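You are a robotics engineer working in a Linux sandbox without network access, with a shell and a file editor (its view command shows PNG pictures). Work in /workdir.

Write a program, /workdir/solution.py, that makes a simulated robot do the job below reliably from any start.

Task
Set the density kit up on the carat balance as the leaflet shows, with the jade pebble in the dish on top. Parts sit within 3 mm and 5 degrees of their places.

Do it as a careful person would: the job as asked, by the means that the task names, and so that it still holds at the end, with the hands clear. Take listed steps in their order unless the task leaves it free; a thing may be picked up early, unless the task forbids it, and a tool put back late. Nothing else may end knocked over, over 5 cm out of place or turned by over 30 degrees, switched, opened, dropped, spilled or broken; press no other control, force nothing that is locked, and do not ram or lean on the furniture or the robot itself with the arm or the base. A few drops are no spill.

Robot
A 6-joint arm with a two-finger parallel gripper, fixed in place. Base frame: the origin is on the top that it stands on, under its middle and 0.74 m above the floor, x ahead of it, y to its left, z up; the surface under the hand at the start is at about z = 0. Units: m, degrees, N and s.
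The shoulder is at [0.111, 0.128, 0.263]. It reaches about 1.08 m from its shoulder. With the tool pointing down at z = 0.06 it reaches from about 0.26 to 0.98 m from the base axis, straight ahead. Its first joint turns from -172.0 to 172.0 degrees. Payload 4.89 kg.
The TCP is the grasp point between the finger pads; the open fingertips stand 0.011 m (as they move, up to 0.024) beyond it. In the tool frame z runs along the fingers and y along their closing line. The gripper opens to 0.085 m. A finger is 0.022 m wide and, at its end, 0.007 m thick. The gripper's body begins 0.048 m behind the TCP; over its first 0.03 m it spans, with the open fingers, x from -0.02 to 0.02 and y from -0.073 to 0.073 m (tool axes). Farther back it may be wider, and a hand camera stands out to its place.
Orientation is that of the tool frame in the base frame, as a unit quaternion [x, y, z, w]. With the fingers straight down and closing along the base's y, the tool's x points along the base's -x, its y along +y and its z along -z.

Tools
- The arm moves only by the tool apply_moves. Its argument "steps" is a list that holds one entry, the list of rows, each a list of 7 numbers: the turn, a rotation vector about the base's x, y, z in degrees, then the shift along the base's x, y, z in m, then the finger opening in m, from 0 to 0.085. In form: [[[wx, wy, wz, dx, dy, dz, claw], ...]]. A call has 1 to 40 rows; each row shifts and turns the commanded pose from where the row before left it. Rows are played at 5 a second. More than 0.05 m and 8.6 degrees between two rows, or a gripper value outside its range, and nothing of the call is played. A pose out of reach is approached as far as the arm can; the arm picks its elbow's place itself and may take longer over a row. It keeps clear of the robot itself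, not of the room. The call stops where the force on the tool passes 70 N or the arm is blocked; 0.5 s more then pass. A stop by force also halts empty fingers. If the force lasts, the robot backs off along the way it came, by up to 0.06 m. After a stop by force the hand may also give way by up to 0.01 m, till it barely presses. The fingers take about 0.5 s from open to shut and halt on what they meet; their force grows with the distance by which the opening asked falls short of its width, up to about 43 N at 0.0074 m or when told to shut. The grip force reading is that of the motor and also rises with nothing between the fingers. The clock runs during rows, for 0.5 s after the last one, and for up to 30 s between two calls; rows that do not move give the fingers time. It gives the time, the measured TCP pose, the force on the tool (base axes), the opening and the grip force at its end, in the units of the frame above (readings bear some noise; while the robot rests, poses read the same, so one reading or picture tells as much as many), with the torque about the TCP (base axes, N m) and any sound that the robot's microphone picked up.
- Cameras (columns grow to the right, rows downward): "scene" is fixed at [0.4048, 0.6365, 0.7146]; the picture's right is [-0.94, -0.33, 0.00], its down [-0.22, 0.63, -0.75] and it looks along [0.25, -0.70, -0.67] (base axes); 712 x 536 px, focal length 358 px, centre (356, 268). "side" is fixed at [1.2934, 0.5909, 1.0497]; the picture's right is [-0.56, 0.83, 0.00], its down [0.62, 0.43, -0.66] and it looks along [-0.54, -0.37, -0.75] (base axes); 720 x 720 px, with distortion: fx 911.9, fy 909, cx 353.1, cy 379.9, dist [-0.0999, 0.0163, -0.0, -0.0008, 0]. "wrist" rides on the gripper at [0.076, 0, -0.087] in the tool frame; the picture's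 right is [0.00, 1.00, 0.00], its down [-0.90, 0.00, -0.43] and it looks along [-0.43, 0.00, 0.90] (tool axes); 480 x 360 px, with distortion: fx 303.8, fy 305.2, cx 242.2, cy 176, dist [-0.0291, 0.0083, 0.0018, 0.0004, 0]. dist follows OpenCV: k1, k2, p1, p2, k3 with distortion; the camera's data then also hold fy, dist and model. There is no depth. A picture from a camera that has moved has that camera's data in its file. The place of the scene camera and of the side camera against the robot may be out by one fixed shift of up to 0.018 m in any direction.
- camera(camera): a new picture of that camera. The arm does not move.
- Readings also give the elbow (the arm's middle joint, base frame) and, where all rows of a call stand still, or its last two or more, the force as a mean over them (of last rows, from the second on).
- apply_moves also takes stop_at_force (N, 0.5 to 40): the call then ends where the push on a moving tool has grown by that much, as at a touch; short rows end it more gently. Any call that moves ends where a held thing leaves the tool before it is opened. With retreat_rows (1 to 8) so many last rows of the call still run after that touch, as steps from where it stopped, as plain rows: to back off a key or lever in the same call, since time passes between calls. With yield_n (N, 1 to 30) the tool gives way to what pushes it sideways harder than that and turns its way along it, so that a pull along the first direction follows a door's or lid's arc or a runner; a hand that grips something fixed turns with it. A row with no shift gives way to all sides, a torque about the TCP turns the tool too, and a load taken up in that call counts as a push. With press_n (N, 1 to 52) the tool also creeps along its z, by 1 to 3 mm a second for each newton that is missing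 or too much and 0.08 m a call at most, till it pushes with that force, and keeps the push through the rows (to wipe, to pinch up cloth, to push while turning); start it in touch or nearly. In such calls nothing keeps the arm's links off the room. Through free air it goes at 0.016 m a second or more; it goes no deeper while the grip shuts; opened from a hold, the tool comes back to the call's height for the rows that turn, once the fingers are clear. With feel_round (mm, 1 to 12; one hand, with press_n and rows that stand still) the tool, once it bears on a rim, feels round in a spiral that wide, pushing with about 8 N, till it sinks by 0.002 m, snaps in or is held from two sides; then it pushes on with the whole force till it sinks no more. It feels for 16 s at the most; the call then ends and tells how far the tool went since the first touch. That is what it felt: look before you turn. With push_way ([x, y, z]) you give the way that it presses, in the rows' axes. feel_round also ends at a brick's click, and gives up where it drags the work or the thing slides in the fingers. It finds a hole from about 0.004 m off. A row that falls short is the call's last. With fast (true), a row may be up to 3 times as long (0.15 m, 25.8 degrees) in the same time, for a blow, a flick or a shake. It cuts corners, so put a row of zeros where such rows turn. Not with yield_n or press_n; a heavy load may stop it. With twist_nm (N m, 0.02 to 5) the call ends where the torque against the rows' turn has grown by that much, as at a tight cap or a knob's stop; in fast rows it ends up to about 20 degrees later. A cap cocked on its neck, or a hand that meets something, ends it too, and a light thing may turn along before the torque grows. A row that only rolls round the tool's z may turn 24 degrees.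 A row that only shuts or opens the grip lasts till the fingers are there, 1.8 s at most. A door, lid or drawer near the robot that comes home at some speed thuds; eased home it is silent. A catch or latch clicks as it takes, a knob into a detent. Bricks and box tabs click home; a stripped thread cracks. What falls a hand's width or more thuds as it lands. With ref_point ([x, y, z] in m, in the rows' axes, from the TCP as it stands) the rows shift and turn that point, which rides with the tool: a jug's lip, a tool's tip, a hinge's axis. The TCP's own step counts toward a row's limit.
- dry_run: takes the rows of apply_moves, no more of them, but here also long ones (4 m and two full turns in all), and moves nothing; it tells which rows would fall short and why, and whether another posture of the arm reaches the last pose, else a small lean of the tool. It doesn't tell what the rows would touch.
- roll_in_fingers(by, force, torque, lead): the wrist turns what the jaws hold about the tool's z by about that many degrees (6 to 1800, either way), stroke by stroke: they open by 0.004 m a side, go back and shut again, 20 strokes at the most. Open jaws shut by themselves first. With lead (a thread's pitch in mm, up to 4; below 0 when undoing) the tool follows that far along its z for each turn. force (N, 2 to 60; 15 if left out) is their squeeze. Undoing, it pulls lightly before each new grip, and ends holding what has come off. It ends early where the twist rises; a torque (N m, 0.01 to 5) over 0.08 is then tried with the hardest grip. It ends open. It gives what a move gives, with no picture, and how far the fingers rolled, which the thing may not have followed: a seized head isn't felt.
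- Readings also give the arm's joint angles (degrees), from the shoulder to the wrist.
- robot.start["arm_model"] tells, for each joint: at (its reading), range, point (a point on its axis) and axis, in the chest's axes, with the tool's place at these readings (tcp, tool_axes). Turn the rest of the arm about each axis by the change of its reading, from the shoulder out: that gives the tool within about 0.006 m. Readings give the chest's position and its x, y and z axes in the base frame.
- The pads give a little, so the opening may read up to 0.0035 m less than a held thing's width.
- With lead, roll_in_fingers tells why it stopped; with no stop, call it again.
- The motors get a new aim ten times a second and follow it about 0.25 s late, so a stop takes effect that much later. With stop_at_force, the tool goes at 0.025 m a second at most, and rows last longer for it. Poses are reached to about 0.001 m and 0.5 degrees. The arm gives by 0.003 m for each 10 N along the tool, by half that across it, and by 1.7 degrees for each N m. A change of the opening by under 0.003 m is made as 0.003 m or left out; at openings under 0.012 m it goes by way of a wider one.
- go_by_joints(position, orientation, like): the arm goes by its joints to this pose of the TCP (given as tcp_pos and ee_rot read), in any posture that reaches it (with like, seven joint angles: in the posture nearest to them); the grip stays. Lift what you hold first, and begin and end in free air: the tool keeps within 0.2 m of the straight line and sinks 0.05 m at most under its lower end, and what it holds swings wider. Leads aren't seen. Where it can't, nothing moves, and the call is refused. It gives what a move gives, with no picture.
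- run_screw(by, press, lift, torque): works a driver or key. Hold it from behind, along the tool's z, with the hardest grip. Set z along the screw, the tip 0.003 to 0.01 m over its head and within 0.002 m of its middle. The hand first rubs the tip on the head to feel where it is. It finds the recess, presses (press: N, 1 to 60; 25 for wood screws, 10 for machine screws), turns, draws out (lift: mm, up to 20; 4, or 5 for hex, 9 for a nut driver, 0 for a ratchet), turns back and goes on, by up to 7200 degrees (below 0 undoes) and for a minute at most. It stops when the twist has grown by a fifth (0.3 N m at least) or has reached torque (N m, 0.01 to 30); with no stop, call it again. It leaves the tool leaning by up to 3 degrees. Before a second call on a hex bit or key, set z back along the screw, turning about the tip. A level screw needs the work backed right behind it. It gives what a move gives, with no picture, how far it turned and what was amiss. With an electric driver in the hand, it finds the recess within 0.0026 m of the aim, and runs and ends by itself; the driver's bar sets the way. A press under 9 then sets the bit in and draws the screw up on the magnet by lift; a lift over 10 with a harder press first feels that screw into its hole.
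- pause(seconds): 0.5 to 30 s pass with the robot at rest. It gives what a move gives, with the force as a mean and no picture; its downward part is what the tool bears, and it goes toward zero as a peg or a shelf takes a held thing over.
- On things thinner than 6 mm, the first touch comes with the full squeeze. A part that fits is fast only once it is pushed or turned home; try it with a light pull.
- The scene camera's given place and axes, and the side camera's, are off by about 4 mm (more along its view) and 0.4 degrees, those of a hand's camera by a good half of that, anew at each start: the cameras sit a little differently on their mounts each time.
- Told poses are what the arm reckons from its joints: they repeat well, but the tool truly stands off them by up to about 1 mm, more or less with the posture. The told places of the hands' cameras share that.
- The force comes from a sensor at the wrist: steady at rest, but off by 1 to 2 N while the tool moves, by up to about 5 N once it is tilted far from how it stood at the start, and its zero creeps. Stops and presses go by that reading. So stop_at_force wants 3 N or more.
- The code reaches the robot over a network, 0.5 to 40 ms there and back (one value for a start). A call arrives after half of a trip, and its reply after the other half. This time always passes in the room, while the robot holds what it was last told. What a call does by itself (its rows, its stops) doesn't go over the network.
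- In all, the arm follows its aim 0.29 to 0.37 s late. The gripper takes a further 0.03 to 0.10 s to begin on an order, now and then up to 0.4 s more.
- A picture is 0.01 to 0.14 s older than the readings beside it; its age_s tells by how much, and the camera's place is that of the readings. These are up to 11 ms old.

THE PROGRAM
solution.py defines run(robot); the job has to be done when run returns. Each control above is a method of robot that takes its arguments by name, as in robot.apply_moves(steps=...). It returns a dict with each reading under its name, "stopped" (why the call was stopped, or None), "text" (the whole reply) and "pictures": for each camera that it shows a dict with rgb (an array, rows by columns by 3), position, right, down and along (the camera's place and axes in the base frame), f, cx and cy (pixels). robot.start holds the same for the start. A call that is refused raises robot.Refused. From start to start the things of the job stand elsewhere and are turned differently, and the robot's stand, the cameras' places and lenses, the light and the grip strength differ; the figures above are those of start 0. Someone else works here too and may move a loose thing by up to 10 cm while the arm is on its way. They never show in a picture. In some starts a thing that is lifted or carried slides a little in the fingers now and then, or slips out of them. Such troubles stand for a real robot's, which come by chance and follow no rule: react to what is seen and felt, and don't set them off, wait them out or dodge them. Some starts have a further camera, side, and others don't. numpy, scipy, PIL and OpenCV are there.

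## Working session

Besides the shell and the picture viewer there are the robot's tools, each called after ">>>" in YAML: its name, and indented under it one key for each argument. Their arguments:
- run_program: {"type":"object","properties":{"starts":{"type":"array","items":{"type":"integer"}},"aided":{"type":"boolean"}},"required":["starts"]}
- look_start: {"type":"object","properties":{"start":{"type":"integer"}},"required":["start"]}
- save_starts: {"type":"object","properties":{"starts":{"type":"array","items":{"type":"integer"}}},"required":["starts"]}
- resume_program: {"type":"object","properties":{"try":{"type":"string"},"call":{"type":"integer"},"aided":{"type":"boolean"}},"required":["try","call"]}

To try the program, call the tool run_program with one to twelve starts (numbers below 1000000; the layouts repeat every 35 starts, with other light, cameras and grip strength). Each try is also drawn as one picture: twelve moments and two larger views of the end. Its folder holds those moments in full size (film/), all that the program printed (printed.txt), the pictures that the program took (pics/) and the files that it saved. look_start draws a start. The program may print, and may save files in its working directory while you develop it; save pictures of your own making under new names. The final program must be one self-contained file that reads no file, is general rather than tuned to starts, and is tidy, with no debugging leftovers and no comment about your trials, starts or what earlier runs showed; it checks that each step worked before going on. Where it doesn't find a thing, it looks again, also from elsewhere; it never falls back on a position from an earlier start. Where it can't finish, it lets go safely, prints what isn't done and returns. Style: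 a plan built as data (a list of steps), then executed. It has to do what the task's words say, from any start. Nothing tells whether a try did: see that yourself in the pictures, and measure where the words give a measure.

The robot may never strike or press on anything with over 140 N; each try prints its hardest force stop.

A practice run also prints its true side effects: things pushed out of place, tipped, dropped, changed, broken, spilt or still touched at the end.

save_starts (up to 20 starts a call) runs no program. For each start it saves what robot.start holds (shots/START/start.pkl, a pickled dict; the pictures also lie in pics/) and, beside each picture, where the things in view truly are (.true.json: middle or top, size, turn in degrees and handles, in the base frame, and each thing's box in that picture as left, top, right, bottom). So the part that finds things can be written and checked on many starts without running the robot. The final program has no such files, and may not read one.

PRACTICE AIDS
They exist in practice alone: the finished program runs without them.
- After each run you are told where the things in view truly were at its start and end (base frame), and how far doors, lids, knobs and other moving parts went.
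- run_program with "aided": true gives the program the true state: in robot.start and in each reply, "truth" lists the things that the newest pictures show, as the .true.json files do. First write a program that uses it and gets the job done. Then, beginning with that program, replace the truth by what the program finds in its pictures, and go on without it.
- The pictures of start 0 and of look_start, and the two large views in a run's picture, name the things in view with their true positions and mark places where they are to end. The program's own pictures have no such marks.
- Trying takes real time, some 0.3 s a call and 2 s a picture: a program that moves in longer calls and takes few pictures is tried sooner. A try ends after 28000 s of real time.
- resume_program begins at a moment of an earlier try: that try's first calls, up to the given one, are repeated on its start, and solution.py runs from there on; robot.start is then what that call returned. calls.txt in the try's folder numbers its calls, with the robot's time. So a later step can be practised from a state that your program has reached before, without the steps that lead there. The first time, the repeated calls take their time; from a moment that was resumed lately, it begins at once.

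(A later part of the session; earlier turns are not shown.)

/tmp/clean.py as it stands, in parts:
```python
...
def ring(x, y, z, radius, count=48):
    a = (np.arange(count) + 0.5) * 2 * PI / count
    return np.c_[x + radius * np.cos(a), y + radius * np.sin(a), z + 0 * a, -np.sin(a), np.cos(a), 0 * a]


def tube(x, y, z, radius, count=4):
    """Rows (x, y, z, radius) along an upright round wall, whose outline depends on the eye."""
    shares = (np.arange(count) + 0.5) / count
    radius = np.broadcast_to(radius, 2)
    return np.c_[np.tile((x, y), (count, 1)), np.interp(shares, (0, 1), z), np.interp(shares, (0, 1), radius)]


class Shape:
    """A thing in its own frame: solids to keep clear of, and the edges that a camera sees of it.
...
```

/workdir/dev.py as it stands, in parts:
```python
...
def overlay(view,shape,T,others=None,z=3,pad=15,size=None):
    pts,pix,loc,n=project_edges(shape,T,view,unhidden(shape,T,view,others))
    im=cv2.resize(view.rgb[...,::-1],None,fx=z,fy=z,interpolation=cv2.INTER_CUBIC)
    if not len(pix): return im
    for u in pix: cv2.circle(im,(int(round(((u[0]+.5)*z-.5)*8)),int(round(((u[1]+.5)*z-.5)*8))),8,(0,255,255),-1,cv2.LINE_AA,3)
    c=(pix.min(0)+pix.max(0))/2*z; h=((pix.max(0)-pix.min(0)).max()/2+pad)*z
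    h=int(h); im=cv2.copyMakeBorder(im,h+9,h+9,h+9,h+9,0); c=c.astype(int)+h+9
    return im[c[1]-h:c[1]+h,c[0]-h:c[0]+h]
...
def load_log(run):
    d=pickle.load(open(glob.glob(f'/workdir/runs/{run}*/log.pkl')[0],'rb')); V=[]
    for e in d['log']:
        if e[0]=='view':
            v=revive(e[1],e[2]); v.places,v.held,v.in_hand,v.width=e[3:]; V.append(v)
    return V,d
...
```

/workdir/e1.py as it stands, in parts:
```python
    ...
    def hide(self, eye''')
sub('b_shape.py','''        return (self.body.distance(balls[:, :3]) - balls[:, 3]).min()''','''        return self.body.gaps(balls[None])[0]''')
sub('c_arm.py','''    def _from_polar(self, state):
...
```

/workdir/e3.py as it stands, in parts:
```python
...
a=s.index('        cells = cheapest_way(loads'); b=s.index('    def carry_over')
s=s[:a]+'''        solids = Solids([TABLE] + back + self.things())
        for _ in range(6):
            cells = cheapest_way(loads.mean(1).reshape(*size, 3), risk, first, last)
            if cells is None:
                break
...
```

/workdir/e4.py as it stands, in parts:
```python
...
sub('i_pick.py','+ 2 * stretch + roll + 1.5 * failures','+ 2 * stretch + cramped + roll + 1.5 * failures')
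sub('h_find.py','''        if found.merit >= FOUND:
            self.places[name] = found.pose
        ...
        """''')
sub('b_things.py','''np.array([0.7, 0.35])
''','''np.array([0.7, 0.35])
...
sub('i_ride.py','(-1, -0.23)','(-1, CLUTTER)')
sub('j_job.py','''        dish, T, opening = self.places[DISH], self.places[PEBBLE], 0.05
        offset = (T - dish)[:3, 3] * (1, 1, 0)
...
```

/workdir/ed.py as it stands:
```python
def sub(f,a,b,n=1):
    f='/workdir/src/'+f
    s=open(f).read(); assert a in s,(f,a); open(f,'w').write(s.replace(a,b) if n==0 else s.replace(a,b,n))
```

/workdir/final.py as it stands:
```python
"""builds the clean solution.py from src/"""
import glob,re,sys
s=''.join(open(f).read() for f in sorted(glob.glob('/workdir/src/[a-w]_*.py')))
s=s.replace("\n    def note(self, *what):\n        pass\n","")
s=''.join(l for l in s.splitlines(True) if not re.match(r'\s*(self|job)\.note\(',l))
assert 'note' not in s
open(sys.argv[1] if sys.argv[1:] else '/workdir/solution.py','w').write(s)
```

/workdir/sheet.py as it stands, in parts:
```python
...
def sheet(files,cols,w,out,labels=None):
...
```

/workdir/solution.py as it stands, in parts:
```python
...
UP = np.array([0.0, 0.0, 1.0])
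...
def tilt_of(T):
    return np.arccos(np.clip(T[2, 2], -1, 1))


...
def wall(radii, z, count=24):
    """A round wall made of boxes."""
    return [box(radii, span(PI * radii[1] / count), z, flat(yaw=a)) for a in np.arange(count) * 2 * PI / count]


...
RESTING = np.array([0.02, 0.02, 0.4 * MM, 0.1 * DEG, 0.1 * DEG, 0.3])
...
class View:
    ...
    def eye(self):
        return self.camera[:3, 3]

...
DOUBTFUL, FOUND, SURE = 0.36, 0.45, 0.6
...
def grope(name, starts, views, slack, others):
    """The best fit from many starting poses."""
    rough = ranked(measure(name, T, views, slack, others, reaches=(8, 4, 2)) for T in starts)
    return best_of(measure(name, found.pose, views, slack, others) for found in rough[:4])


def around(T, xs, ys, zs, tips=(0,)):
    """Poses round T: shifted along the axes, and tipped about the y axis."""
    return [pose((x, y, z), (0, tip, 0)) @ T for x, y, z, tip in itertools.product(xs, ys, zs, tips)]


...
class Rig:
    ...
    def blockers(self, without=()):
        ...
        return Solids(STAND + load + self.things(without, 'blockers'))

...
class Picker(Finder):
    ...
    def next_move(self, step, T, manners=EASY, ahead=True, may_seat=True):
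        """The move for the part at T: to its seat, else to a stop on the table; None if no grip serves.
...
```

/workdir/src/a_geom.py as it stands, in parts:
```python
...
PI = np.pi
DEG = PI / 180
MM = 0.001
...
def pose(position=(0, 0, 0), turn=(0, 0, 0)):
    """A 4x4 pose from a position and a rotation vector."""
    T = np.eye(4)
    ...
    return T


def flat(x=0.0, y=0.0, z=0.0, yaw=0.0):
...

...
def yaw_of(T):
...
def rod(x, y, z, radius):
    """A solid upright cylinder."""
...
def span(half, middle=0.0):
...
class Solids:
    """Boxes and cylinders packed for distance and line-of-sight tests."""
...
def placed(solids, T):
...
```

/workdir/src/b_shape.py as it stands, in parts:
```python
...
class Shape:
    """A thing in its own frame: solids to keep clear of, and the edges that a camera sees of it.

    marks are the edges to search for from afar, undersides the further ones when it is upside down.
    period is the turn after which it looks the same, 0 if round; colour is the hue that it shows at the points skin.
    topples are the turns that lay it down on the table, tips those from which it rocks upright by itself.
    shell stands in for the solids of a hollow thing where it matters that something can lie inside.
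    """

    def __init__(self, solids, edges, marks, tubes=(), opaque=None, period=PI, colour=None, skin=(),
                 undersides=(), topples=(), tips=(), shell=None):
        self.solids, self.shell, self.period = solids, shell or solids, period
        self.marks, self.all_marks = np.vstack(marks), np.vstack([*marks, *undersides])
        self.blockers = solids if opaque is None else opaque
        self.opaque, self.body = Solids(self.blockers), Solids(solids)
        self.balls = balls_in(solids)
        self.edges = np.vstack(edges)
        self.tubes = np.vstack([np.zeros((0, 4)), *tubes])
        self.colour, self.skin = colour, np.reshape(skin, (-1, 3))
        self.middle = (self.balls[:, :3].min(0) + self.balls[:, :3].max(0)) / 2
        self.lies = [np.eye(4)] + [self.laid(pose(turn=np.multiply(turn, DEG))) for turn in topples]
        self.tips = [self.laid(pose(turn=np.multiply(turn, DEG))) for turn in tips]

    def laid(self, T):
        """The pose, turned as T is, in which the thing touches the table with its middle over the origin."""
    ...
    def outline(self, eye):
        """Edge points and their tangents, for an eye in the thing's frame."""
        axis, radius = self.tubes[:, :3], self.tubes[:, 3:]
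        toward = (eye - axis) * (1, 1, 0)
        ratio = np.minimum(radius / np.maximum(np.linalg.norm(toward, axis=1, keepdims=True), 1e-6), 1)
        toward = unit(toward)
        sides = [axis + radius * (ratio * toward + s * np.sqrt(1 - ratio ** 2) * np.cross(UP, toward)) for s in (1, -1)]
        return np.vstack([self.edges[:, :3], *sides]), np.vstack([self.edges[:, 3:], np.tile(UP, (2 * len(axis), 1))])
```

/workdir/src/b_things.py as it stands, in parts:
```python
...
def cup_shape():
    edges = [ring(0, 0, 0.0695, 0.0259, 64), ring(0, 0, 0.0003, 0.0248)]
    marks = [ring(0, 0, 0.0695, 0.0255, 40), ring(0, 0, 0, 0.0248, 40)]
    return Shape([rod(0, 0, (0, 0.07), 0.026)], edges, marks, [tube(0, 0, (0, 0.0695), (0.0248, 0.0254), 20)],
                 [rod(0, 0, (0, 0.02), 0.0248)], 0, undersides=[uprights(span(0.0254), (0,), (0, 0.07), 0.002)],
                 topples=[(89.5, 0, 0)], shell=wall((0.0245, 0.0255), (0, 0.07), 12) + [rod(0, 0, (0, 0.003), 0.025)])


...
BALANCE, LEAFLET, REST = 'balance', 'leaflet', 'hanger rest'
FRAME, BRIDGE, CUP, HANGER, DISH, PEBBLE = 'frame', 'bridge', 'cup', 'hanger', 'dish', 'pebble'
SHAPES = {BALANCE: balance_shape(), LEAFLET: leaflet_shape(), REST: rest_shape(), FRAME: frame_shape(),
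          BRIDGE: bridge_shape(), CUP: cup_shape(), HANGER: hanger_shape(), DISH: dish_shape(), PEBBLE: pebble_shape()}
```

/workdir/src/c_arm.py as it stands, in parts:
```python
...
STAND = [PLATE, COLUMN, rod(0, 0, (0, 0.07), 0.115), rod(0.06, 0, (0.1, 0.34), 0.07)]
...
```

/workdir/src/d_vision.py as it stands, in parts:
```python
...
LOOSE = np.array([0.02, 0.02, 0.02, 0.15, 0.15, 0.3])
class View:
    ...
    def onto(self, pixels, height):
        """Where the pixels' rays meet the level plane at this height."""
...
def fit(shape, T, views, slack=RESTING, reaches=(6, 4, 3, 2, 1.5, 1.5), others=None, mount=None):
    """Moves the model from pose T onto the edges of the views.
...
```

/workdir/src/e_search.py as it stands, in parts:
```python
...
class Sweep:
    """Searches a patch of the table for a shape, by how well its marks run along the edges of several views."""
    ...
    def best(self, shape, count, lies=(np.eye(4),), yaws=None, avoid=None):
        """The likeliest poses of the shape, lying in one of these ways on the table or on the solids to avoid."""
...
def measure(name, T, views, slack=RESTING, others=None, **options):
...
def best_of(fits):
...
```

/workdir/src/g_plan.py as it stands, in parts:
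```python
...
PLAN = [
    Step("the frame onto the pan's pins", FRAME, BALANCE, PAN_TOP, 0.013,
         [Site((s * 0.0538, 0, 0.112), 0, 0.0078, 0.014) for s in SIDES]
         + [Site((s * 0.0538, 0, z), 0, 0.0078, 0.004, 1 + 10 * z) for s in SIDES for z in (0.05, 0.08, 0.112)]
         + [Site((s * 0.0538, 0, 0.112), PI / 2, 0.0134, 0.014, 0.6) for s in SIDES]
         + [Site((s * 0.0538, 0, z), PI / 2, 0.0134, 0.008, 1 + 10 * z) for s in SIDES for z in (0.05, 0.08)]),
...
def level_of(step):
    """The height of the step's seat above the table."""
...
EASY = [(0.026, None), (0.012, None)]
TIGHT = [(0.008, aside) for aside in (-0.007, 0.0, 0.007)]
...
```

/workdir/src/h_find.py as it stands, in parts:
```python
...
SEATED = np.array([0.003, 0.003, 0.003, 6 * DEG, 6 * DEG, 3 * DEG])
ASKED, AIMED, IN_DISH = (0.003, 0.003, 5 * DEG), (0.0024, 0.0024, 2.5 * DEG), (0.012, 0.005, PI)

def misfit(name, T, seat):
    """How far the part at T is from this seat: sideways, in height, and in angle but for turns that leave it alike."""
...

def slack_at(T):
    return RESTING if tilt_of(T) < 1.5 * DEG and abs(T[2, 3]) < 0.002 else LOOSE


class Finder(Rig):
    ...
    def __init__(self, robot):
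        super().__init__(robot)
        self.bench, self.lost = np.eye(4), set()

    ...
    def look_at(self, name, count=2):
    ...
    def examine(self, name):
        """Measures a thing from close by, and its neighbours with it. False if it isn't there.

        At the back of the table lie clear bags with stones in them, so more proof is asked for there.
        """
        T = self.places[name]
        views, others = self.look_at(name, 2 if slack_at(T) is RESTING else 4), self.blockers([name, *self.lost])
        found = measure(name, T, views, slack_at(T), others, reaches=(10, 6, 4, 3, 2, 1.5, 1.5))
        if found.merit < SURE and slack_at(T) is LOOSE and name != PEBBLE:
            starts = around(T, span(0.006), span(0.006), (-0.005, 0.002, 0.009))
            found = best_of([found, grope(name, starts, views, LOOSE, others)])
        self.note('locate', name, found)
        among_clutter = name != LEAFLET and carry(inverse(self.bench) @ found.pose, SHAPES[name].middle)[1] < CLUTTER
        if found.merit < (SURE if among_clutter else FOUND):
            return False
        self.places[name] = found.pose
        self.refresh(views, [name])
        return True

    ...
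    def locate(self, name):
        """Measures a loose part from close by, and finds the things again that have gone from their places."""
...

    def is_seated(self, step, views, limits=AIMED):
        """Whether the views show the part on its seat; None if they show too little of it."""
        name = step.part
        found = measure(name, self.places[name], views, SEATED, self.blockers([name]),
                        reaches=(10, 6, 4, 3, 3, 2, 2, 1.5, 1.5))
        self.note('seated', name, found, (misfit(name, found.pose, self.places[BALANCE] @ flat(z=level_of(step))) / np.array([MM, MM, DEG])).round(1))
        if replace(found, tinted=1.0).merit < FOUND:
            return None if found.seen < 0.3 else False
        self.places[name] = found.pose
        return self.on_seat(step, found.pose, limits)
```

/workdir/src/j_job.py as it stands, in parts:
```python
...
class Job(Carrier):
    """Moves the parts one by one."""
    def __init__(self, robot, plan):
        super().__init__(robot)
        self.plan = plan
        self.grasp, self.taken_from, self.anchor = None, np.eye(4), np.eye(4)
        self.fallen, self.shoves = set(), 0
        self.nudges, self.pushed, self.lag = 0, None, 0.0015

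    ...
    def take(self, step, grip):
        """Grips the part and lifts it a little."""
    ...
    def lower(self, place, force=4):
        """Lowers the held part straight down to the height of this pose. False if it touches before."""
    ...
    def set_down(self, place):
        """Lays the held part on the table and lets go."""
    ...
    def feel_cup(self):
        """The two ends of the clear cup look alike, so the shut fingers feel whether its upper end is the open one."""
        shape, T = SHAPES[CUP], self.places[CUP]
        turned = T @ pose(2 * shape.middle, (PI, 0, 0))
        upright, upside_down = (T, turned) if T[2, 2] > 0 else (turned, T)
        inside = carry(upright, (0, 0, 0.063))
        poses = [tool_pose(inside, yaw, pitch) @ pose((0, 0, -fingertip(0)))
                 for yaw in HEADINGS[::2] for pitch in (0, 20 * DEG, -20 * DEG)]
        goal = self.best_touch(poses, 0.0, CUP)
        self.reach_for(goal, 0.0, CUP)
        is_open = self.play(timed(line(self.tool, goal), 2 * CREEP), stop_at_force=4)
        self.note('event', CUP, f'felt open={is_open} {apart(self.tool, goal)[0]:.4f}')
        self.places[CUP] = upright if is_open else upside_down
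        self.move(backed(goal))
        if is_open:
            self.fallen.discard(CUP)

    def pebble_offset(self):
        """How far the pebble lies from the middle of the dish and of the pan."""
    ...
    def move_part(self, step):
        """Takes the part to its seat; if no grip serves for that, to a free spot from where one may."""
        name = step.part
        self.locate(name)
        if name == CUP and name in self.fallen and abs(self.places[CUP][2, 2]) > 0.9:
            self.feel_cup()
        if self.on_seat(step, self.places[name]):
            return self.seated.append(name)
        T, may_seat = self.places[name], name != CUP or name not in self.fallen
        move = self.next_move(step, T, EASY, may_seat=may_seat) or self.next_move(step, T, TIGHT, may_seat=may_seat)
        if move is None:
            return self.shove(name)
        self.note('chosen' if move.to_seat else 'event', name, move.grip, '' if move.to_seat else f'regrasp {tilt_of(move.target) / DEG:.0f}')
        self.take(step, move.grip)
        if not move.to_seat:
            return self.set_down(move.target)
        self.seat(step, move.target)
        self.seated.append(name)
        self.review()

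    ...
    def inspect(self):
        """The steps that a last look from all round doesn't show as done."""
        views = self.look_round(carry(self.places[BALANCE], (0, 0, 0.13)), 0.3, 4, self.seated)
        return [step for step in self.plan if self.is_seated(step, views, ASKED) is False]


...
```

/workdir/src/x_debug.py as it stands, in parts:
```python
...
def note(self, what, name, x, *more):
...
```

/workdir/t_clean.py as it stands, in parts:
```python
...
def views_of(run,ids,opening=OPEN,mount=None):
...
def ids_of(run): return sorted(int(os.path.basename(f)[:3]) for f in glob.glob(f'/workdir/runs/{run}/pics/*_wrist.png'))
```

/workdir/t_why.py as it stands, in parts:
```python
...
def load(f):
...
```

```bash
cd /workdir && sed -n '/^class Solids/,/^def balls_in/p' src/a_geom.py; grep -H "cup" runs/*/notes.txt | grep "locate cup" | grep -E " t(8[0-9]|9[0-9])" | head; grep -H "seek cup" runs/0[2-3]*/notes.txt | grep -E " t(8[0-9]|9[0-9])\." | cut -c1-130 | head -20; cat runs/039_start1010/printed.txt; ls runs/039_start1010/pics | grep png | tail -8
```

```text
class Solids:
    """Boxes and cylinders packed for distance and line-of-sight tests."""

    def __init__(self, solids):
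        self.count = len(solids)
        self.axes = np.array([s[0][:3, :3] for s in solids]).reshape(-1, 3, 3)
        self.centre = np.array([s[0][:3, 3] for s in solids]).reshape(-1, 3)
        self.half = np.array([s[1] for s in solids]).reshape(-1, 3)
        self.round = np.array([s[2] for s in solids], bool)

    def _local(self, points):
        every = points @ self.axes.transpose(1, 0, 2).reshape(3, -1)
        return every.reshape(len(points), -1, 3) - np.einsum('kij,ki->kj', self.axes, self.centre)

    def distance(self, points):
        if not self.count or not len(points):
            return np.full(len(points), 1.0)
        local = self._local(points)
        q = np.abs(local) - self.half
        q[:, self.round, 0] = np.hypot(local[:, self.round, 0], local[:, self.round, 1]) - self.half[self.round, 0]
        q[:, self.round, 1] = -1.0
        outside = np.maximum(q, 0)
        return (np.sqrt(np.einsum('nki,nki->nk', outside, outside)) + np.minimum(q.max(2), 0)).min(1)

    def gaps(self, balls):
        """For each of several sets of balls, the least gap to the solids."""
        return (self.distance(balls[..., :3].reshape(-1, 3)).reshape(balls.shape[:2]) - balls[..., 3]).min(1)

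    def hide(self, eye, points, shrink=0.3 * MM):
        """Which points have a solid between them and the eye."""
        if not self.count or not len(points):
            return np.zeros(len(points), bool)
        start = self._local(eye[None])
        way = self._local(points) - start
        way[np.abs(way) < 1e-9] = 1e-9
        half = self.half - shrink
        one, two = (-half - start) / way, (half - start) / way
        enter, leave = np.minimum(one, two).max(2), np.maximum(one, two).min(2)
        a = (way[..., :2] ** 2).sum(2)
        b = (way[..., :2] * start[..., :2]).sum(2)
        root = b * b - a * ((start[..., :2] ** 2).sum(2) - half[:, 0] ** 2)
        reach = np.sqrt(np.maximum(root, 0))
        enter = np.where(self.round, np.maximum(enter, (-b - reach) / a), enter)
        leave = np.where(self.round, np.minimum(leave, (-b + reach) / a), leave)
        return ((enter < leave) & (enter < 1) & (leave > 0)).any(1)


def placed(solids, T):
    return [(T @ S, half, is_round) for S, half, is_round in solids]


def balls_in(solids):
runs/024_start104/notes.txt:[69|194] seek cup s0.42 n4.8 c1.0 [ 207.9 -545.1   86.5] y-0.2 t89.4
runs/024_start104/notes.txt:[75|206] seek cup s0.34 n3.2 c1.0 [ 161.5 -522.    87. ] y-1.2 t89.4
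runs/024_start104/notes.txt:[81|218] seek cup s0.32 n7.2 c1.0 [ 168.6 -542.3   87. ] y-88.7 t89.5
runs/024_start115/notes.txt:[98|292] seek cup s0.66 n4.2 c1.0 [641.4 165.3  25.9] y165.4 t89.4
runs/027_start12/notes.txt:[103|317] seek cup s0.62 n5.0 c1.0 [827.1 202.6  25.7] y-133.4 t89.3
runs/028_start12/notes.txt:[73|187] seek cup s0.65 n0.9 c1.0 [  66.9 -331.2   26. ] y80.5 t89.5
runs/028_start12/notes.txt:[87|215] seek cup s0.52 n3.4 c1.0 [ 124.5 -345.1   20.3] y173.2 t87.1
runs/028_start12/notes.txt:[99|242] seek cup s0.47 n4.4 c1.0 [  79.4 -331.3   25.2] y80.2 t89.5
runs/028_start19/notes.txt:[49|140] seek cup s0.60 n5.1 c1.0 [721.4  -2.1  24.4] y165.3 t87.2
runs/028_start19/notes.txt:[62|181] seek cup s0.63 n5.0 c1.0 [734.3  14.6  25.2] y165.8 t89.4
runs/034_start236/notes.txt:[79|215] seek cup s0.51 n2.3 c1.0 [926.5 195.7  25. ] y-178.9 t89.4
runs/034_start240/notes.txt:[70|206] seek cup s0.58 n5.1 c1.0 [ 568.1 -469.    23.3] y128.5 t87.1
runs/034_start241/notes.txt:[69|199] seek cup s0.57 n2.9 c1.0 [ -33.5 -567.8   24.7] y81.3 t89.6
runs/034_start242/notes.txt:[138|360] seek cup s0.57 n1.7 c1.0 [1082.6 -550.3   24.3] y142.1 t88.6
the arm stopped on its way (stopped in row 10: the held thing left the tool; the commanded pose is now the measured one); trying again
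the arm stopped on its way (stopped in row 27: the held thing left the tool; the commanded pose is now the measured one); trying again
Not done: put the bridge into the two slots.
583_wrist.png
594_wrist.png
597_wrist.png
600_wrist.png
603_wrist.png
606_wrist.png
609_wrist.png
612_wrist.png
```

```bash
cd /workdir && cat > /tmp/t4.py <<'EOF'
import sys; sys.path.insert(0,'/workdir')
from t_clean import *
run='039_start1010'
ids=ids_of(run)
V,m=views_of(run,ids[1:14])
fs=[fit(SHAPES[BALANCE],flat(0.485,-0.294,0,y*DEG),V,reaches=(10,8,6,4,3,2,1.5)) for y in (135,-45)]
B=best_of(fs).pose
f=fit(SHAPES[BALANCE],B,V,reaches=(6,6,4,3,2,1.5,1.5),mount=m); print(f.merit,f.pose[:3,3],yaw_of(f.pose)/DEG); B=f.pose
W,_=views_of(run,ids[-4:],mount=m)
P={BALANCE:B,**{s.part:B@flat(z=level_of(s)) for s in PLAN}}
for s in PLAN:
    oth=Solids(STAND+[x for n,T in P.items() if n!=s.part for x in placed(SHAPES[n].blockers,T)])
    f=measure(s.part,P[s.part],W,SEATED,oth,reaches=(10, 6, 4, 3, 3, 2, 2, 1.5, 1.5))
    print(s.part,round(replace(f,tinted=1).merit,2),round(f.support,2),round(f.seen,2),np.round(np.array(misfit(s.part,f.pose,P[s.part]))/[MM,MM,DEG],1))
    if s.part==BRIDGE: ims=[overlay(v,SHAPES[BRIDGE],f.pose,oth,z=4) for v in W]
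sheet(ims,4,480,'/tmp/a.png')
EOF
OMP_NUM_THREADS=1 python /tmp/t4.py; grep -h "seated bridge" runs/03[678]*/notes.txt | awk '{print $4,$5,$(NF-2),$(NF-1),$NF}' | sort | head -12
```

```text
0.6894469529263871 [ 0.48428449 -0.2932126  -0.00034724] -44.97554555174609
frame 0.56 0.7 1.31 [0.7 0.5 0.3]
bridge 0.45 0.53 1.62 [0.4 0.6 1.1]
cup 0.54 0.59 3.2 [0.9 1.4 0.1]
hanger 0.57 0.64 2.5 [0.9 0.5 0.4]
dish 0.62 0.72 2.38 [0.8 0.3 0.4]
pebble 0.83 1.0 2.0 [1.7 1.3 0.1]
s0.55 n1.6 [0.7 0.6 0.8]
s0.55 n1.7 [0.4 0.4 1.2]
s0.55 n1.9 [0.4 0.1 0.9]
s0.55 n2.0 [0.3 0.1 0.3]
s0.56 n1.8 [0.6 0.9 1.7]
s0.57 n1.9 [0.1 0.2 0.8]
s0.57 n1.9 [0.4 0.1 0.8]
s0.58 n1.8 [0.8 1. 0.9]
s0.58 n1.9 [0.6 0.5 0.9]
s0.58 n2.0 [0.3 0.3 0.5]
s0.59 n1.6 [0.7 0.5 1.2]
s0.59 n1.7 [0.2 0.8 3.9]
```

View /tmp/a.png

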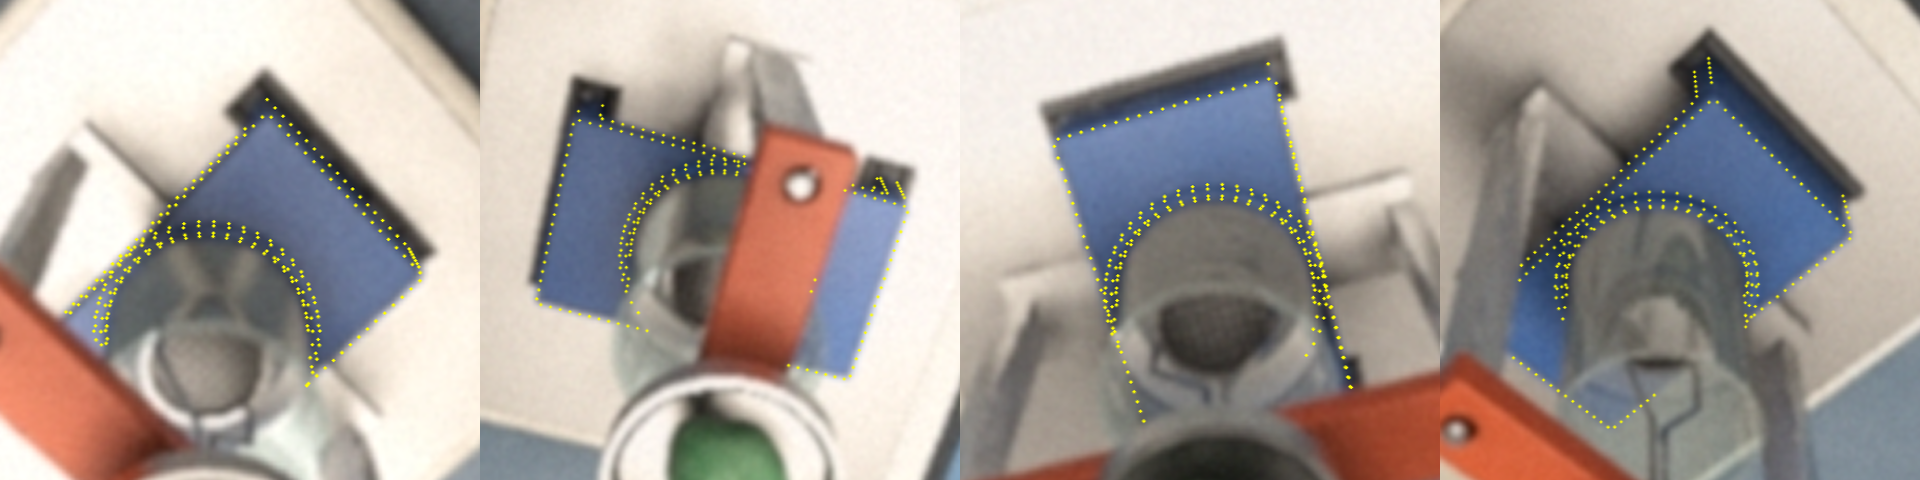

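```bash
cd /workdir && cp -r src old/src_h && cat > /tmp/t5.py <<'EOF'
import sys; sys.path.insert(0,'/workdir')
from t_clean import *
def cup(extra=(),base=(0.0003,0.0248),opaque=True):
    edges = [ring(0, 0, 0.0695, 0.0259, 64), ring(0, 0, *base),*extra]
    marks = [ring(0, 0, 0.0695, 0.0255, 40), ring(0, 0, 0, 0.0248, 40)]
    return Shape([rod(0, 0, (0, 0.07), 0.026)], edges, marks, [tube(0, 0, (0, 0.0695), (0.0248, 0.0254), 20)],
                 [rod(0, 0, (0, 0.02), 0.0248)] if opaque else [], 0)
models={'now':SHAPES[CUP],'floor':cup(base=(.0012,.0232),opaque=False),'both':cup([ring(0,0,.0012,.0232)],opaque=False),'mid':cup(base=(.0005,.024),opaque=False)}
def flip(T): return T@pose(2*SHAPES[CUP].middle,(PI,0,0))
cases=[]
run='039_start1007'
m,B=pickle.load(open('/tmp/m1007.pkl','rb'))
for grp in ([335,338,341,345],[378,381,384,389]):
    W,_=views_of(run,grp,mount=m)
    c=W[0].onto(np.array([[242.,155]]),.025)[0]
    sw=Sweep(W,flat(*c[:2]),span(.08),span(.08),.004)
    T=best_of(measure(CUP,T,W,LOOSE) for T in sw.best(SHAPES[CUP],4,[SHAPES[CUP].lies[1]])).pose
    cases.append((f'1007 {grp[0]}',W,T))
for r in ['024_start115','027_start12','028_start19','034_start236','034_start240','034_start241','034_start242']:
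    try: V,d=load_log(r)
    except Exception as e: print(r,e); continue
    n=-1
    for e in d['log']:
        if e[0]=='view': n+=1
        elif e[1].split()[1:3]==['locate','cup'] and abs(e[2][2,2])<.3 and float(e[1].split()[3][1:])>.5:
            cases.append((f'{r} {n}',V[n-3:n+1],e[2]))
for nm,W,T in cases:
    out=nm+f' y{np.arctan2(T[1,2],T[0,2])/DEG:.0f}'
    for k,s in models.items():
        a,b=(fit(s,P,W,LOOSE,(10,6,4,3,2,1.5,1.5)) for P in (T,flip(T)))
        out+=f' | {k} {a.support:.2f} {b.support:.2f}'
    print(out)
EOF
OMP_NUM_THREADS=1 python /tmp/t5.py
```

```text
1007 335 y1 | now 0.61 0.55 | floor 0.62 0.50 | both 0.57 0.50 | mid 0.58 0.52
1007 378 y-119 | now 0.52 0.58 | floor 0.47 0.53 | both 0.47 0.54 | mid 0.49 0.55
024_start115 102 y75 | now 0.66 0.59 | floor 0.61 0.55 | both 0.57 0.54 | mid 0.63 0.56
027_start12 107 y136 | now 0.55 0.51 | floor 0.55 0.46 | both 0.53 0.46 | mid 0.51 0.49
028_start19 53 y76 | now 0.56 0.50 | floor 0.57 0.47 | both 0.54 0.46 | mid 0.54 0.49
028_start19 66 y76 | now 0.57 0.54 | floor 0.56 0.47 | both 0.54 0.48 | mid 0.57 0.50
034_start236 83 y92 | now 0.52 0.46 | floor 0.53 0.45 | both 0.49 0.44 | mid 0.50 0.42
034_start240 74 y38 | now 0.59 0.54 | floor 0.57 0.49 | both 0.55 0.50 | mid 0.56 0.52
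034_start241 73 y-8 | now 0.67 0.59 | floor 0.61 0.57 | both 0.59 0.60 | mid 0.63 0.59
```

```bash
cd /workdir && cat ed.py && cat > /tmp/e.py <<'EOF'
import sys; sys.path.insert(0,'/workdir')
from ed import sub
sub('b_shape.py','''    shell stands in for the solids of a hollow thing where it matters that something can lie inside.
''','''    shell stands in for the solids of a hollow thing where it matters that something can lie inside,
    and from_below, point for point, for the edges where the eye looks steeply at the underside.
''')
sub('b_shape.py','''undersides=(), topples=(), tips=(), shell=None):''','''undersides=(), topples=(), tips=(), shell=None, from_below=None):''')
sub('b_shape.py','''        self.edges = np.vstack(edges)
''','''        self.edges, self.from_below = np.vstack(edges), np.vstack(from_below or edges)
''')
sub('b_shape.py','''        return np.vstack([self.edges[:, :3], *sides]), np.vstack([self.edges[:, 3:], np.tile(UP, (2 * len(axis), 1))])''',
'''        edges = self.from_below if -eye[2] > np.hypot(*eye[:2]) else self.edges
        return np.vstack([edges[:, :3], *sides]), np.vstack([edges[:, 3:], np.tile(UP, (2 * len(axis), 1))])''')
sub('b_things.py','''topples=[(89.5, 0, 0)], shell=wall((0.0245, 0.0255), (0, 0.07), 12) + [rod(0, 0, (0, 0.003), 0.025)])''',
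'''topples=[(89.5, 0, 0)], shell=wall((0.0245, 0.0255), (0, 0.07), 12) + [rod(0, 0, (0, 0.003), 0.025)],
                 from_below=[edges[0], ring(0, 0, 0.0002, 0.0231)])''')
sub('h_find.py','''def slack_at(T):''','''def end_for_end(T):
    """The cup's pose with its two ends swapped."""
    return T @ pose(2 * SHAPES[CUP].middle, (PI, 0, 0))


def slack_at(T):''')
sub('h_find.py','''        self.bench, self.lost = np.eye(4), set()''','''        self.bench, self.lost, self.fallen = np.eye(4), set(), set()''')
sub('h_find.py','''        At the back of the table lie clear bags with stones in them, so more proof is asked for there.
        """
        T = self.places[name]
        views, others = self.look_at(name, 2 if slack_at(T) is RESTING else 4), self.blockers([name, *self.lost])
        found = measure(name, T, views, slack_at(T), others, reaches=(10, 6, 4, 3, 2, 1.5, 1.5))
        if found.merit < SURE and slack_at(T) is LOOSE and name != PEBBLE:
            starts = around(T, span(0.006), span(0.006), (-0.005, 0.002, 0.009))
            found = best_of([found, grope(name, starts, views, LOOSE, others)])
''','''        A cup that has fallen is tried both ways round.
        At the back of the table lie clear bags with stones in them, so more proof is asked for there.
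        """
        T, reaches = self.places[name], (10, 6, 4, 3, 2, 1.5, 1.5)
        views, others = self.look_at(name, 2 if slack_at(T) is RESTING else 4), self.blockers([name, *self.lost])
        found = measure(name, T, views, slack_at(T), others, reaches=reaches)
        if found.merit < SURE and slack_at(T) is LOOSE and name != PEBBLE:
            starts = around(T, span(0.006), span(0.006), (-0.005, 0.002, 0.009))
            found = best_of([found, grope(name, starts, views, LOOSE, others)])
        if name == CUP and (name in self.fallen or T[2, 2] < STANDING):
            turned = end_for_end(found.pose)
            self.note('other end', name, found)
            found = best_of([found, measure(name, turned, views, slack_at(turned), others, reaches=reaches)])
''')
sub('h_find.py','''ASKED, AIMED, IN_DISH =''','''STANDING = np.cos(25 * DEG)
ASKED, AIMED, IN_DISH =''')
sub('h_find.py','''    def is_seated(self, step, views, limits=AIMED):''','''    def is_seated(self, step, views, limits=AIMED, proof=FOUND):''')
sub('h_find.py','''        if replace(found, tinted=1.0).merit < FOUND:''','''        if replace(found, tinted=1.0).merit < proof:''')
sub('j_job.py','''        self.fallen, self.shoves = set(), 0
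        self.nudges, self.pushed, self.lag = 0, None, 0.0015''','''        self.shoves, self.nudges, self.pushed, self.lag = 0, 0, None, 0.0015''')
sub('j_job.py','''        shape, T = SHAPES[CUP], self.places[CUP]
        turned = T @ pose(2 * shape.middle, (PI, 0, 0))
        upright, upside_down = (T, turned) if T[2, 2] > 0 else (turned, T)
''','''        T = self.places[CUP]
        upright, upside_down = (T, end_for_end(T)) if T[2, 2] > 0 else (end_for_end(T), T)
''')
sub('j_job.py','''            self.fallen.discard(CUP)
''','''            self.fallen.discard(CUP)
            self.locate(CUP)
''')
sub('j_job.py','''        if name == CUP and name in self.fallen and abs(self.places[CUP][2, 2]) > 0.9:
            self.feel_cup()
''','''        if self.places[name][2, 2] < STANDING:
            self.fallen.add(name)
        if name == CUP and name in self.fallen and abs(self.places[CUP][2, 2]) > STANDING:
            self.feel_cup()
''')
sub('j_job.py','''        """The steps that a last look from all round doesn't show as done."""''','''        """The steps that a last look from all round doesn't show as done. The upper parts hide much of the lower."""''')
sub('j_job.py','''self.is_seated(step, views, ASKED) is False]''','''self.is_seated(step, views, ASKED, DOUBTFUL) is False]''')
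EOF
python /tmp/e.py && cat > src/x_flip.py <<'EOF'


_move_part, _stopovers, FLIP = Job.move_part, stopovers, [True]
def move_part(self, step):
    global stopovers
    if step.part != CUP or not FLIP[0]:
        return _move_part(self, step)
    self.locate(CUP)
    T = self.places[CUP]
    shape = SHAPES[CUP]
    down = shape.laid(pose(turn=(PI, 0, 0)))
    stopovers = lambda name, T: [lie for lie in (down, shape.lies[1]) if tilt_of(lie) > tilt_of(T) + 15 * DEG]
    move = self.next_move(step, T, EASY, may_seat=False) or self.next_move(step, T, TIGHT, may_seat=False)
    stopovers = _stopovers
    self.note('event', CUP, f'dev flip to {tilt_of(move.target) / DEG:.0f}')
    self.take(step, move.grip)
    self.set_down(move.target)
    if tilt_of(move.target) > 170 * DEG:
        FLIP[0] = False
        self.places[CUP] = end_for_end(self.places[CUP])
        self.fallen.add(CUP)
Job.move_part = move_part
EOF
cat build.sh; ./build.sh x_debug.py x_flip.py; sed -n '/^def grips_on/,/^def level_of/p' src/g_plan.py; sed -n 1,45p src/g_plan.py
```

```text
def sub(f,a,b,n=1):
    f='/workdir/src/'+f
    s=open(f).read(); assert a in s,(f,a); open(f,'w').write(s.replace(a,b) if n==0 else s.replace(a,b,n))
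#!/bin/bash
cd /workdir/src && cat [a-w]_*.py "$@" > ../solution.py
def grips_on(step, T, manners):
    """The grips that the part's sites offer as it stands or lies at pose T.

    manners are pairs: how much wider than the part the jaws open, and how far they sit aside (None: as the lean asks).
    """
    pitches = np.arange(-60, 61, 15) * DEG
    for site, side, pitch, (room, aside) in itertools.product(step.sites, (0, PI), pitches, manners):
        closing = T[:3, :3] @ (np.cos(site.across + side), np.sin(site.across + side), 0)
        if abs(closing[2]) > 0.62:
            continue
        heading = np.arctan2(closing[1], closing[0]) - PI / 2
        tool = flat(*carry(T, site.point), heading) @ pose(turn=(np.arcsin(closing[2]), 0, 0))
        tool = tool @ tool_pose((0, 0, 0), 0, pitch)
        if aside is None:
            aside = max(0.011 - site.bite, 0) * np.clip(pitch / (30 * DEG), -1, 1)
        tool = tool @ pose((aside, 0, site.bite - fingertip(site.width)))
        hides_seat = carry(inverse(tool) @ T, SHAPES[step.part].middle)[0] > 0.025
        cost = site.cost + 0.4 * (room < 0.02) + 1.0 * hides_seat
        yield Grip(inverse(T) @ tool, site.width, min(site.width + room, OPEN), cost)


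# ---------------------------------------------------------------- the plan

@dataclass(frozen=True)
class Site:
    """A place where a part can be gripped, in its own frame.

    across is the heading of the closing line, bite how far the fingertips pass the point.
    """
    point: tuple
    across: float
    width: float
    bite: float
    cost: float = 0.0


@dataclass(frozen=True)
class Step:
    """Puts a part onto another, with its origin at this height on the other's axis.

    entry is how far above its seat the part meets its pins, slots or rim, and meets at what height of its own.
    squeeze is how far the jaws are told to close beyond its width, drop from how high it is let go.
    """
    words: str
    part: str
    onto: str
    height: float
    entry: float
    sites: list
    meets: float = 0.0
    squeeze: float = 0.008
    drop: float = 0.0006


def all_round(height, width, bite, cost=lambda across: 0.0):
    return [Site((0, 0, height), across, width, bite, cost(across)) for across in HEADINGS[:12]]


PLAN = [
    Step("the frame onto the pan's pins", FRAME, BALANCE, PAN_TOP, 0.013,
         [Site((s * 0.0538, 0, 0.112), 0, 0.0078, 0.014) for s in SIDES]
         + [Site((s * 0.0538, 0, z), 0, 0.0078, 0.004, 1 + 10 * z) for s in SIDES for z in (0.05, 0.08, 0.112)]
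         + [Site((s * 0.0538, 0, 0.112), PI / 2, 0.0134, 0.014, 0.6) for s in SIDES]
         + [Site((s * 0.0538, 0, z), PI / 2, 0.0134, 0.008, 1 + 10 * z) for s in SIDES for z in (0.05, 0.08)]),
```

>>> run_program:
  starts: [307,295,296,297,298,299]

```text
start 307: the program ran to its end; ended at 1076 s after 580 calls; force stops 0; side effects: none; picture: runs/040_start307/film.png
truly, at the start (base frame, m): weighing frame middle [0.755, -0.161, 0.072], turned 169.0 degrees; beaker bridge middle [0.764, -0.014, 0.018], turned -101.0 degrees; density cup middle [0.808, 0.1, 0.035], turned -104.0 degrees; basket hanger middle [0.446, 0.204, 0.053], turned 40.0 degrees; weighing dish middle [0.364, 0.059, 0.011], turned 7.0 degrees; jade pebble middle [0.223, -0.01, 0.008], turned -143.0 degrees; carat balance middle [0.55, 0.017, 0.04], turned 180.0 degrees; leaflet middle [0.644, -0.32, 0.133], turned 179.0 degrees; hanger rest middle [0.33, -0.045, 0.056], turned 180.0 degrees
truly, at the end (base frame, m): weighing frame middle [0.55, -0.015, 0.138], turned -180.0 degrees; beaker bridge middle [0.55, -0.015, 0.08], turned -180.0 degrees; density cup middle [0.55, -0.015, 0.128], turned 119.0 degrees; basket hanger middle [0.551, -0.015, 0.162], turned 0.0 degrees; weighing dish middle [0.551, -0.014, 0.218], turned -3.0 degrees; jade pebble middle [0.55, -0.014, 0.228], turned 176.0 degrees; carat balance middle [0.55, 0.017, 0.04], turned -180.0 degrees; hanger rest middle [0.33, -0.045, 0.056], turned 180.0 degrees; leaflet middle [0.644, -0.32, 0.133], turned 179.0 degrees
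[38|98] event cup dev flip to 90
the cup has slid so far that the hand has no room; trying again
[56|148] event cup dev flip to 90
[65|179] event cup dev flip to 180
[73|213] event cup felt open=False 0.0083
[73|214] event cup at [-4. -6. 11.] w0.05 o0.076 lean 45 cost 4.2 regrasp 90
[82|247] event cup at [-3. -5. 63.] w0.051 o0.077 lean 45 cost 3.2 regrasp 0
[90|283] event cup felt open=True 0.0007
The density kit is set up, with the pebble in the dish.

start 295: the program ran to its end; ended at 881 s after 430 calls; force stops 0; side effects: none; picture: runs/040_start295/film.png
truly, at the start (base frame, m): weighing frame middle [0.325, -0.201, 0.072], turned -25.0 degrees; beaker bridge middle [0.285, -0.297, 0.018], turned 71.0 degrees; density cup middle [0.422, -0.154, 0.035], turned -125.0 degrees; basket hanger middle [0.671, -0.61, 0.053], turned -166.0 degrees; weighing dish middle [0.595, -0.542, 0.011], turned -149.0 degrees; jade pebble middle [0.654, -0.655, 0.008], turned -37.0 degrees; carat balance middle [0.483, -0.366, 0.04], turned -45.0 degrees
truly, at the end (base frame, m): weighing frame middle [0.505, -0.343, 0.138], turned -45.0 degrees; beaker bridge middle [0.505, -0.343, 0.08], turned 135.0 degrees; density cup middle [0.411, -0.153, 0.025], turned -5.0 degrees; basket hanger middle [0.671, -0.61, 0.053], turned -166.0 degrees; weighing dish middle [0.595, -0.542, 0.011], turned -149.0 degrees; jade pebble middle [0.654, -0.655, 0.008], turned -37.0 degrees; carat balance middle [0.483, -0.366, 0.04], turned -45.0 degrees; leaflet middle [0.736, -0.225, 0.133], turned -47.0 degrees; hanger rest middle [0.682, -0.477, 0.056], turned -45.0 degrees
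[26|66] gone cup s0.18 n0.7 c1.0 d[ 2.4 -2.6  0. ] r[-0.   0.  -0.2]
the arm stopped on its way (stopped in row 7: the held thing left the tool; the commanded pose is now the measured one); trying again
[35|91] event bridge slipped [ 0.365 -0.249  0.043]
[56|146] event cup dev flip to 90
the arm stopped on its way (it fell short of its aim); trying again
[68|186] event cup dev flip to 90
no free way was found for the arm; trying again
no free way was found for the arm; trying again
no free way was found for the arm; trying again
no free way was found for the arm; trying again
no free way was found for the arm; trying again
no free way was found for the arm; trying again
no free way was found for the arm; trying again
no free way was found for the arm; trying again
no free way was found for the arm; trying again
no free way was found for the arm; trying again
no free way was found for the arm; trying again
no free way was found for the arm; trying again
no free way was found for the arm; trying again
no free way was found for the arm; trying again
no free way was found for the arm; trying again
no free way was found for the arm; trying again
no free way was found for the arm; trying again
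no free way was found for the arm; trying again
no free way was found for the arm; trying again
no free way was found for the arm; trying again
no free way was found for the arm; trying again
no free way was found for the arm; trying again
no free way was found for the arm; trying again
no free way was found for the arm; trying again
[108|304] event cup dev flip to 90
[117|335] event cup dev flip to 180
the cup can't be seen in the same place any more; trying again
Traceback (most recent call last):
  File "solution.py", line 2303, in run
    job.carry_out()
    ~~~~~~~~~~~~~^^
  File "solution.py", line 2277, in carry_out
    raise Unable(f"the {step.part} doesn't get onto its seat")
<run_path>.Unable: the cup doesn't get onto its seat

Stopped: the cup doesn't get onto its seat.
Not done: put the cup into the bridge's ring.
Not done: put the hanger onto the frame's pins.
Not done: put the dish onto the hanger's pin.
Not done: put the pebble into the dish.

start 296: the program ran to its end; ended at 885 s after 502 calls; force stops 0; side effects: none; picture: runs/040_start296/film.png
truly, at the start (base frame, m): weighing frame middle [0.604, -0.53, 0.072], turned 161.0 degrees; beaker bridge middle [0.665, -0.449, 0.018], turned -127.0 degrees; density cup middle [0.545, -0.614, 0.035], turned 129.0 degrees; basket hanger middle [0.31, -0.135, 0.053], turned 140.0 degrees; weighing dish middle [0.42, -0.176, 0.011], turned -49.0 degrees; jade pebble middle [0.384, -0.119, 0.008], turned 135.0 degrees; leaflet middle [0.254, -0.527, 0.133], turned 139.0 degrees; hanger rest middle [0.308, -0.23, 0.056], turned 135.0 degrees; sample bag middle [-0.058, -0.277, 0.01], turned 129.0 degrees
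truly, at the end (base frame, m): weighing frame middle [0.484, -0.364, 0.138], turned 135.0 degrees; beaker bridge middle [0.484, -0.364, 0.08], turned 135.0 degrees; density cup middle [0.484, -0.364, 0.128], turned -148.0 degrees; basket hanger middle [0.484, -0.363, 0.162], turned 135.0 degrees; weighing dish middle [0.485, -0.363, 0.218], turned -58.0 degrees; jade pebble middle [0.485, -0.362, 0.228], turned 122.0 degrees; carat balance middle [0.507, -0.341, 0.04], turned 135.0 degrees; leaflet middle [0.254, -0.527, 0.133], turned 139.0 degrees; hanger rest middle [0.308, -0.23, 0.056], turned 135.0 degrees
[38|108] event cup dev flip to 90
[47|141] event cup dev flip to 180
[55|174] event cup felt open=False 0.0111
[55|175] event cup at [-4.  6. 11.] w0.05 o0.076 lean 45 cost 4.2 regrasp 90
[64|208] event cup at [-2.  7. 61.] w0.051 o0.077 lean 33 cost 3.1 regrasp 0
[72|243] event cup felt open=True 0.0010
The density kit is set up, with the pebble in the dish.

start 297: the program ran to its end; ended at 1518 s after 776 calls; force stops 0; side effects: none; picture: runs/040_start297/film.png
truly, at the start (base frame, m): weighing frame middle [0.782, 0.13, 0.072], turned -163.0 degrees; beaker bridge middle [0.777, 0.245, 0.018], turned 156.0 degrees; density cup middle [0.938, 0.033, 0.035], turned -71.0 degrees; basket hanger middle [0.439, 0.057, 0.065], turned -86.0 degrees; weighing dish middle [0.552, 0.304, 0.011], turned 152.0 degrees; jade pebble middle [0.281, 0.238, 0.008], turned -118.0 degrees; leaflet middle [0.723, -0.211, 0.133], turned 180.0 degrees; carat balance middle [0.6, 0.117, 0.04], turned 180.0 degrees; hanger rest middle [0.375, 0.067, 0.056], turned -163.0 degrees
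truly, at the end (base frame, m): weighing frame middle [0.6, 0.085, 0.138], turned -180.0 degrees; beaker bridge middle [0.599, 0.085, 0.08], turned 180.0 degrees; density cup middle [0.599, 0.085, 0.128], turned 114.0 degrees; basket hanger middle [0.6, 0.085, 0.162], turned 0.0 degrees; weighing dish middle [0.601, 0.085, 0.218], turned 132.0 degrees; jade pebble middle [0.6, 0.085, 0.228], turned -117.0 degrees; carat balance middle [0.6, 0.118, 0.04], turned -180.0 degrees; leaflet middle [0.723, -0.211, 0.133], turned 180.0 degrees; hanger rest middle [0.375, 0.067, 0.056], turned -163.0 degrees
[38|99] event cup dev flip to 90
the arm stopped on its way (it fell short of its aim); trying again
[50|135] event cup dev flip to 90
[59|170] event cup dev flip to 90
[68|204] event cup dev flip to 90
[77|241] event cup dev flip to 90
[86|274] event cup dev flip to 90
[95|308] event cup dev flip to 90
[104|344] event cup dev flip to 90
[113|380] event cup dev flip to 90
[130|433] event cup dev flip to 180
[138|469] event cup felt open=True 0.0008
The density kit is set up, with the pebble in the dish.

start 298: the program ran to its end; ended at 1019 s after 542 calls; force stops 0; side effects: none; picture: runs/040_start298/film.png
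truly, at the start (base frame, m): weighing frame middle [0.72, -0.001, 0.072], turned 169.0 degrees; beaker bridge middle [0.815, 0.239, 0.018], turned -148.0 degrees; density cup middle [0.792, 0.095, 0.035], turned 67.0 degrees; basket hanger middle [0.329, 0.268, 0.053], turned -4.0 degrees; weighing dish middle [0.704, 0.298, 0.011], turned -126.0 degrees; jade pebble middle [0.299, 0.256, 0.008], turned -142.0 degrees; carat balance middle [0.55, 0.117, 0.04], turned 180.0 degrees; hanger rest middle [0.33, 0.055, 0.056], turned 180.0 degrees
truly, at the end (base frame, m): weighing frame middle [0.55, 0.085, 0.138], turned -180.0 degrees; beaker bridge middle [0.55, 0.085, 0.08], turned 180.0 degrees; density cup middle [0.549, 0.086, 0.128], turned -66.0 degrees; basket hanger middle [0.55, 0.085, 0.162], turned 0.0 degrees; weighing dish middle [0.55, 0.085, 0.218], turned -140.0 degrees; jade pebble middle [0.549, 0.086, 0.228], turned -172.0 degrees; carat balance middle [0.55, 0.118, 0.04], turned 180.0 degrees; hanger rest middle [0.33, 0.055, 0.056], turned 180.0 degrees; leaflet middle [0.652, -0.185, 0.133], turned -169.0 degrees
[38|102] event cup dev flip to 90
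[47|138] event cup dev flip to 90
[56|174] event cup dev flip to 180
[64|208] event cup felt open=False 0.0076
[64|209] event cup at [-8. -4. 13.] w0.05 o0.076 lean 60 cost 6.8 regrasp 90
[73|242] event cup at [-6. -3. 61.] w0.051 o0.077 lean 30 cost 1.4 regrasp 0
[81|277] event cup felt open=True 0.0006
The density kit is set up, with the pebble in the dish.

start 299: the program ran to its end; ended at 1234 s after 656 calls; force stops 0; side effects: none; picture: runs/040_start299/film.png
truly, at the start (base frame, m): weighing frame middle [0.722, -0.136, 0.072], turned -172.0 degrees; beaker bridge middle [0.717, 0.038, 0.018], turned -93.0 degrees; density cup middle [0.705, -0.052, 0.035], turned -78.0 degrees; basket hanger middle [0.453, 0.131, 0.053], turned 177.0 degrees; weighing dish middle [0.335, 0.08, 0.011], turned -173.0 degrees; jade pebble middle [0.181, 0.038, 0.008], turned 172.0 degrees; carat balance middle [0.5, -0.033, 0.04], turned 180.0 degrees; hanger rest middle [0.28, -0.095, 0.056], turned 180.0 degrees
truly, at the end (base frame, m): weighing frame middle [0.5, -0.065, 0.138], turned -180.0 degrees; beaker bridge middle [0.499, -0.065, 0.08], turned -180.0 degrees; density cup middle [0.499, -0.065, 0.128], turned -125.0 degrees; basket hanger middle [0.5, -0.065, 0.162], turned -180.0 degrees; weighing dish middle [0.5, -0.065, 0.218], turned 176.0 degrees; jade pebble middle [0.501, -0.065, 0.228], turned 128.0 degrees; carat balance middle [0.5, -0.033, 0.04], turned -180.0 degrees; hanger rest middle [0.28, -0.095, 0.056], turned 180.0 degrees; leaflet middle [0.633, -0.362, 0.133], turned -180.0 degrees
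[38|104] event cup dev flip to 90
[47|135] event cup dev flip to 180
[55|169] event cup felt open=False 0.0074
[55|170] event cup at [-0.  7. 11.] w0.05 o0.076 lean 45 cost 4.2 regrasp 90
[64|203] event cup at [ 0.  6. 63.] w0.051 o0.077 lean 45 cost 3.2 regrasp 0
[72|238] event cup felt open=True 0.0007
the arm stopped on its way (stopped in row 13: the held thing left the tool; the commanded pose is now the measured one); trying again
[89|290] event hanger slipped [ 0.501 -0.005  0.168]
[100|313] event hanger at [ -0. -17.  60.] w0.006 o0.032 lean 15 cost 1.4 regrasp 94
[109|346] event hanger at [  0. -18.  76.] w0.006 o0.032 lean 45 cost 4.2 regrasp 0
The density kit is set up, with the pebble in the dish.
```

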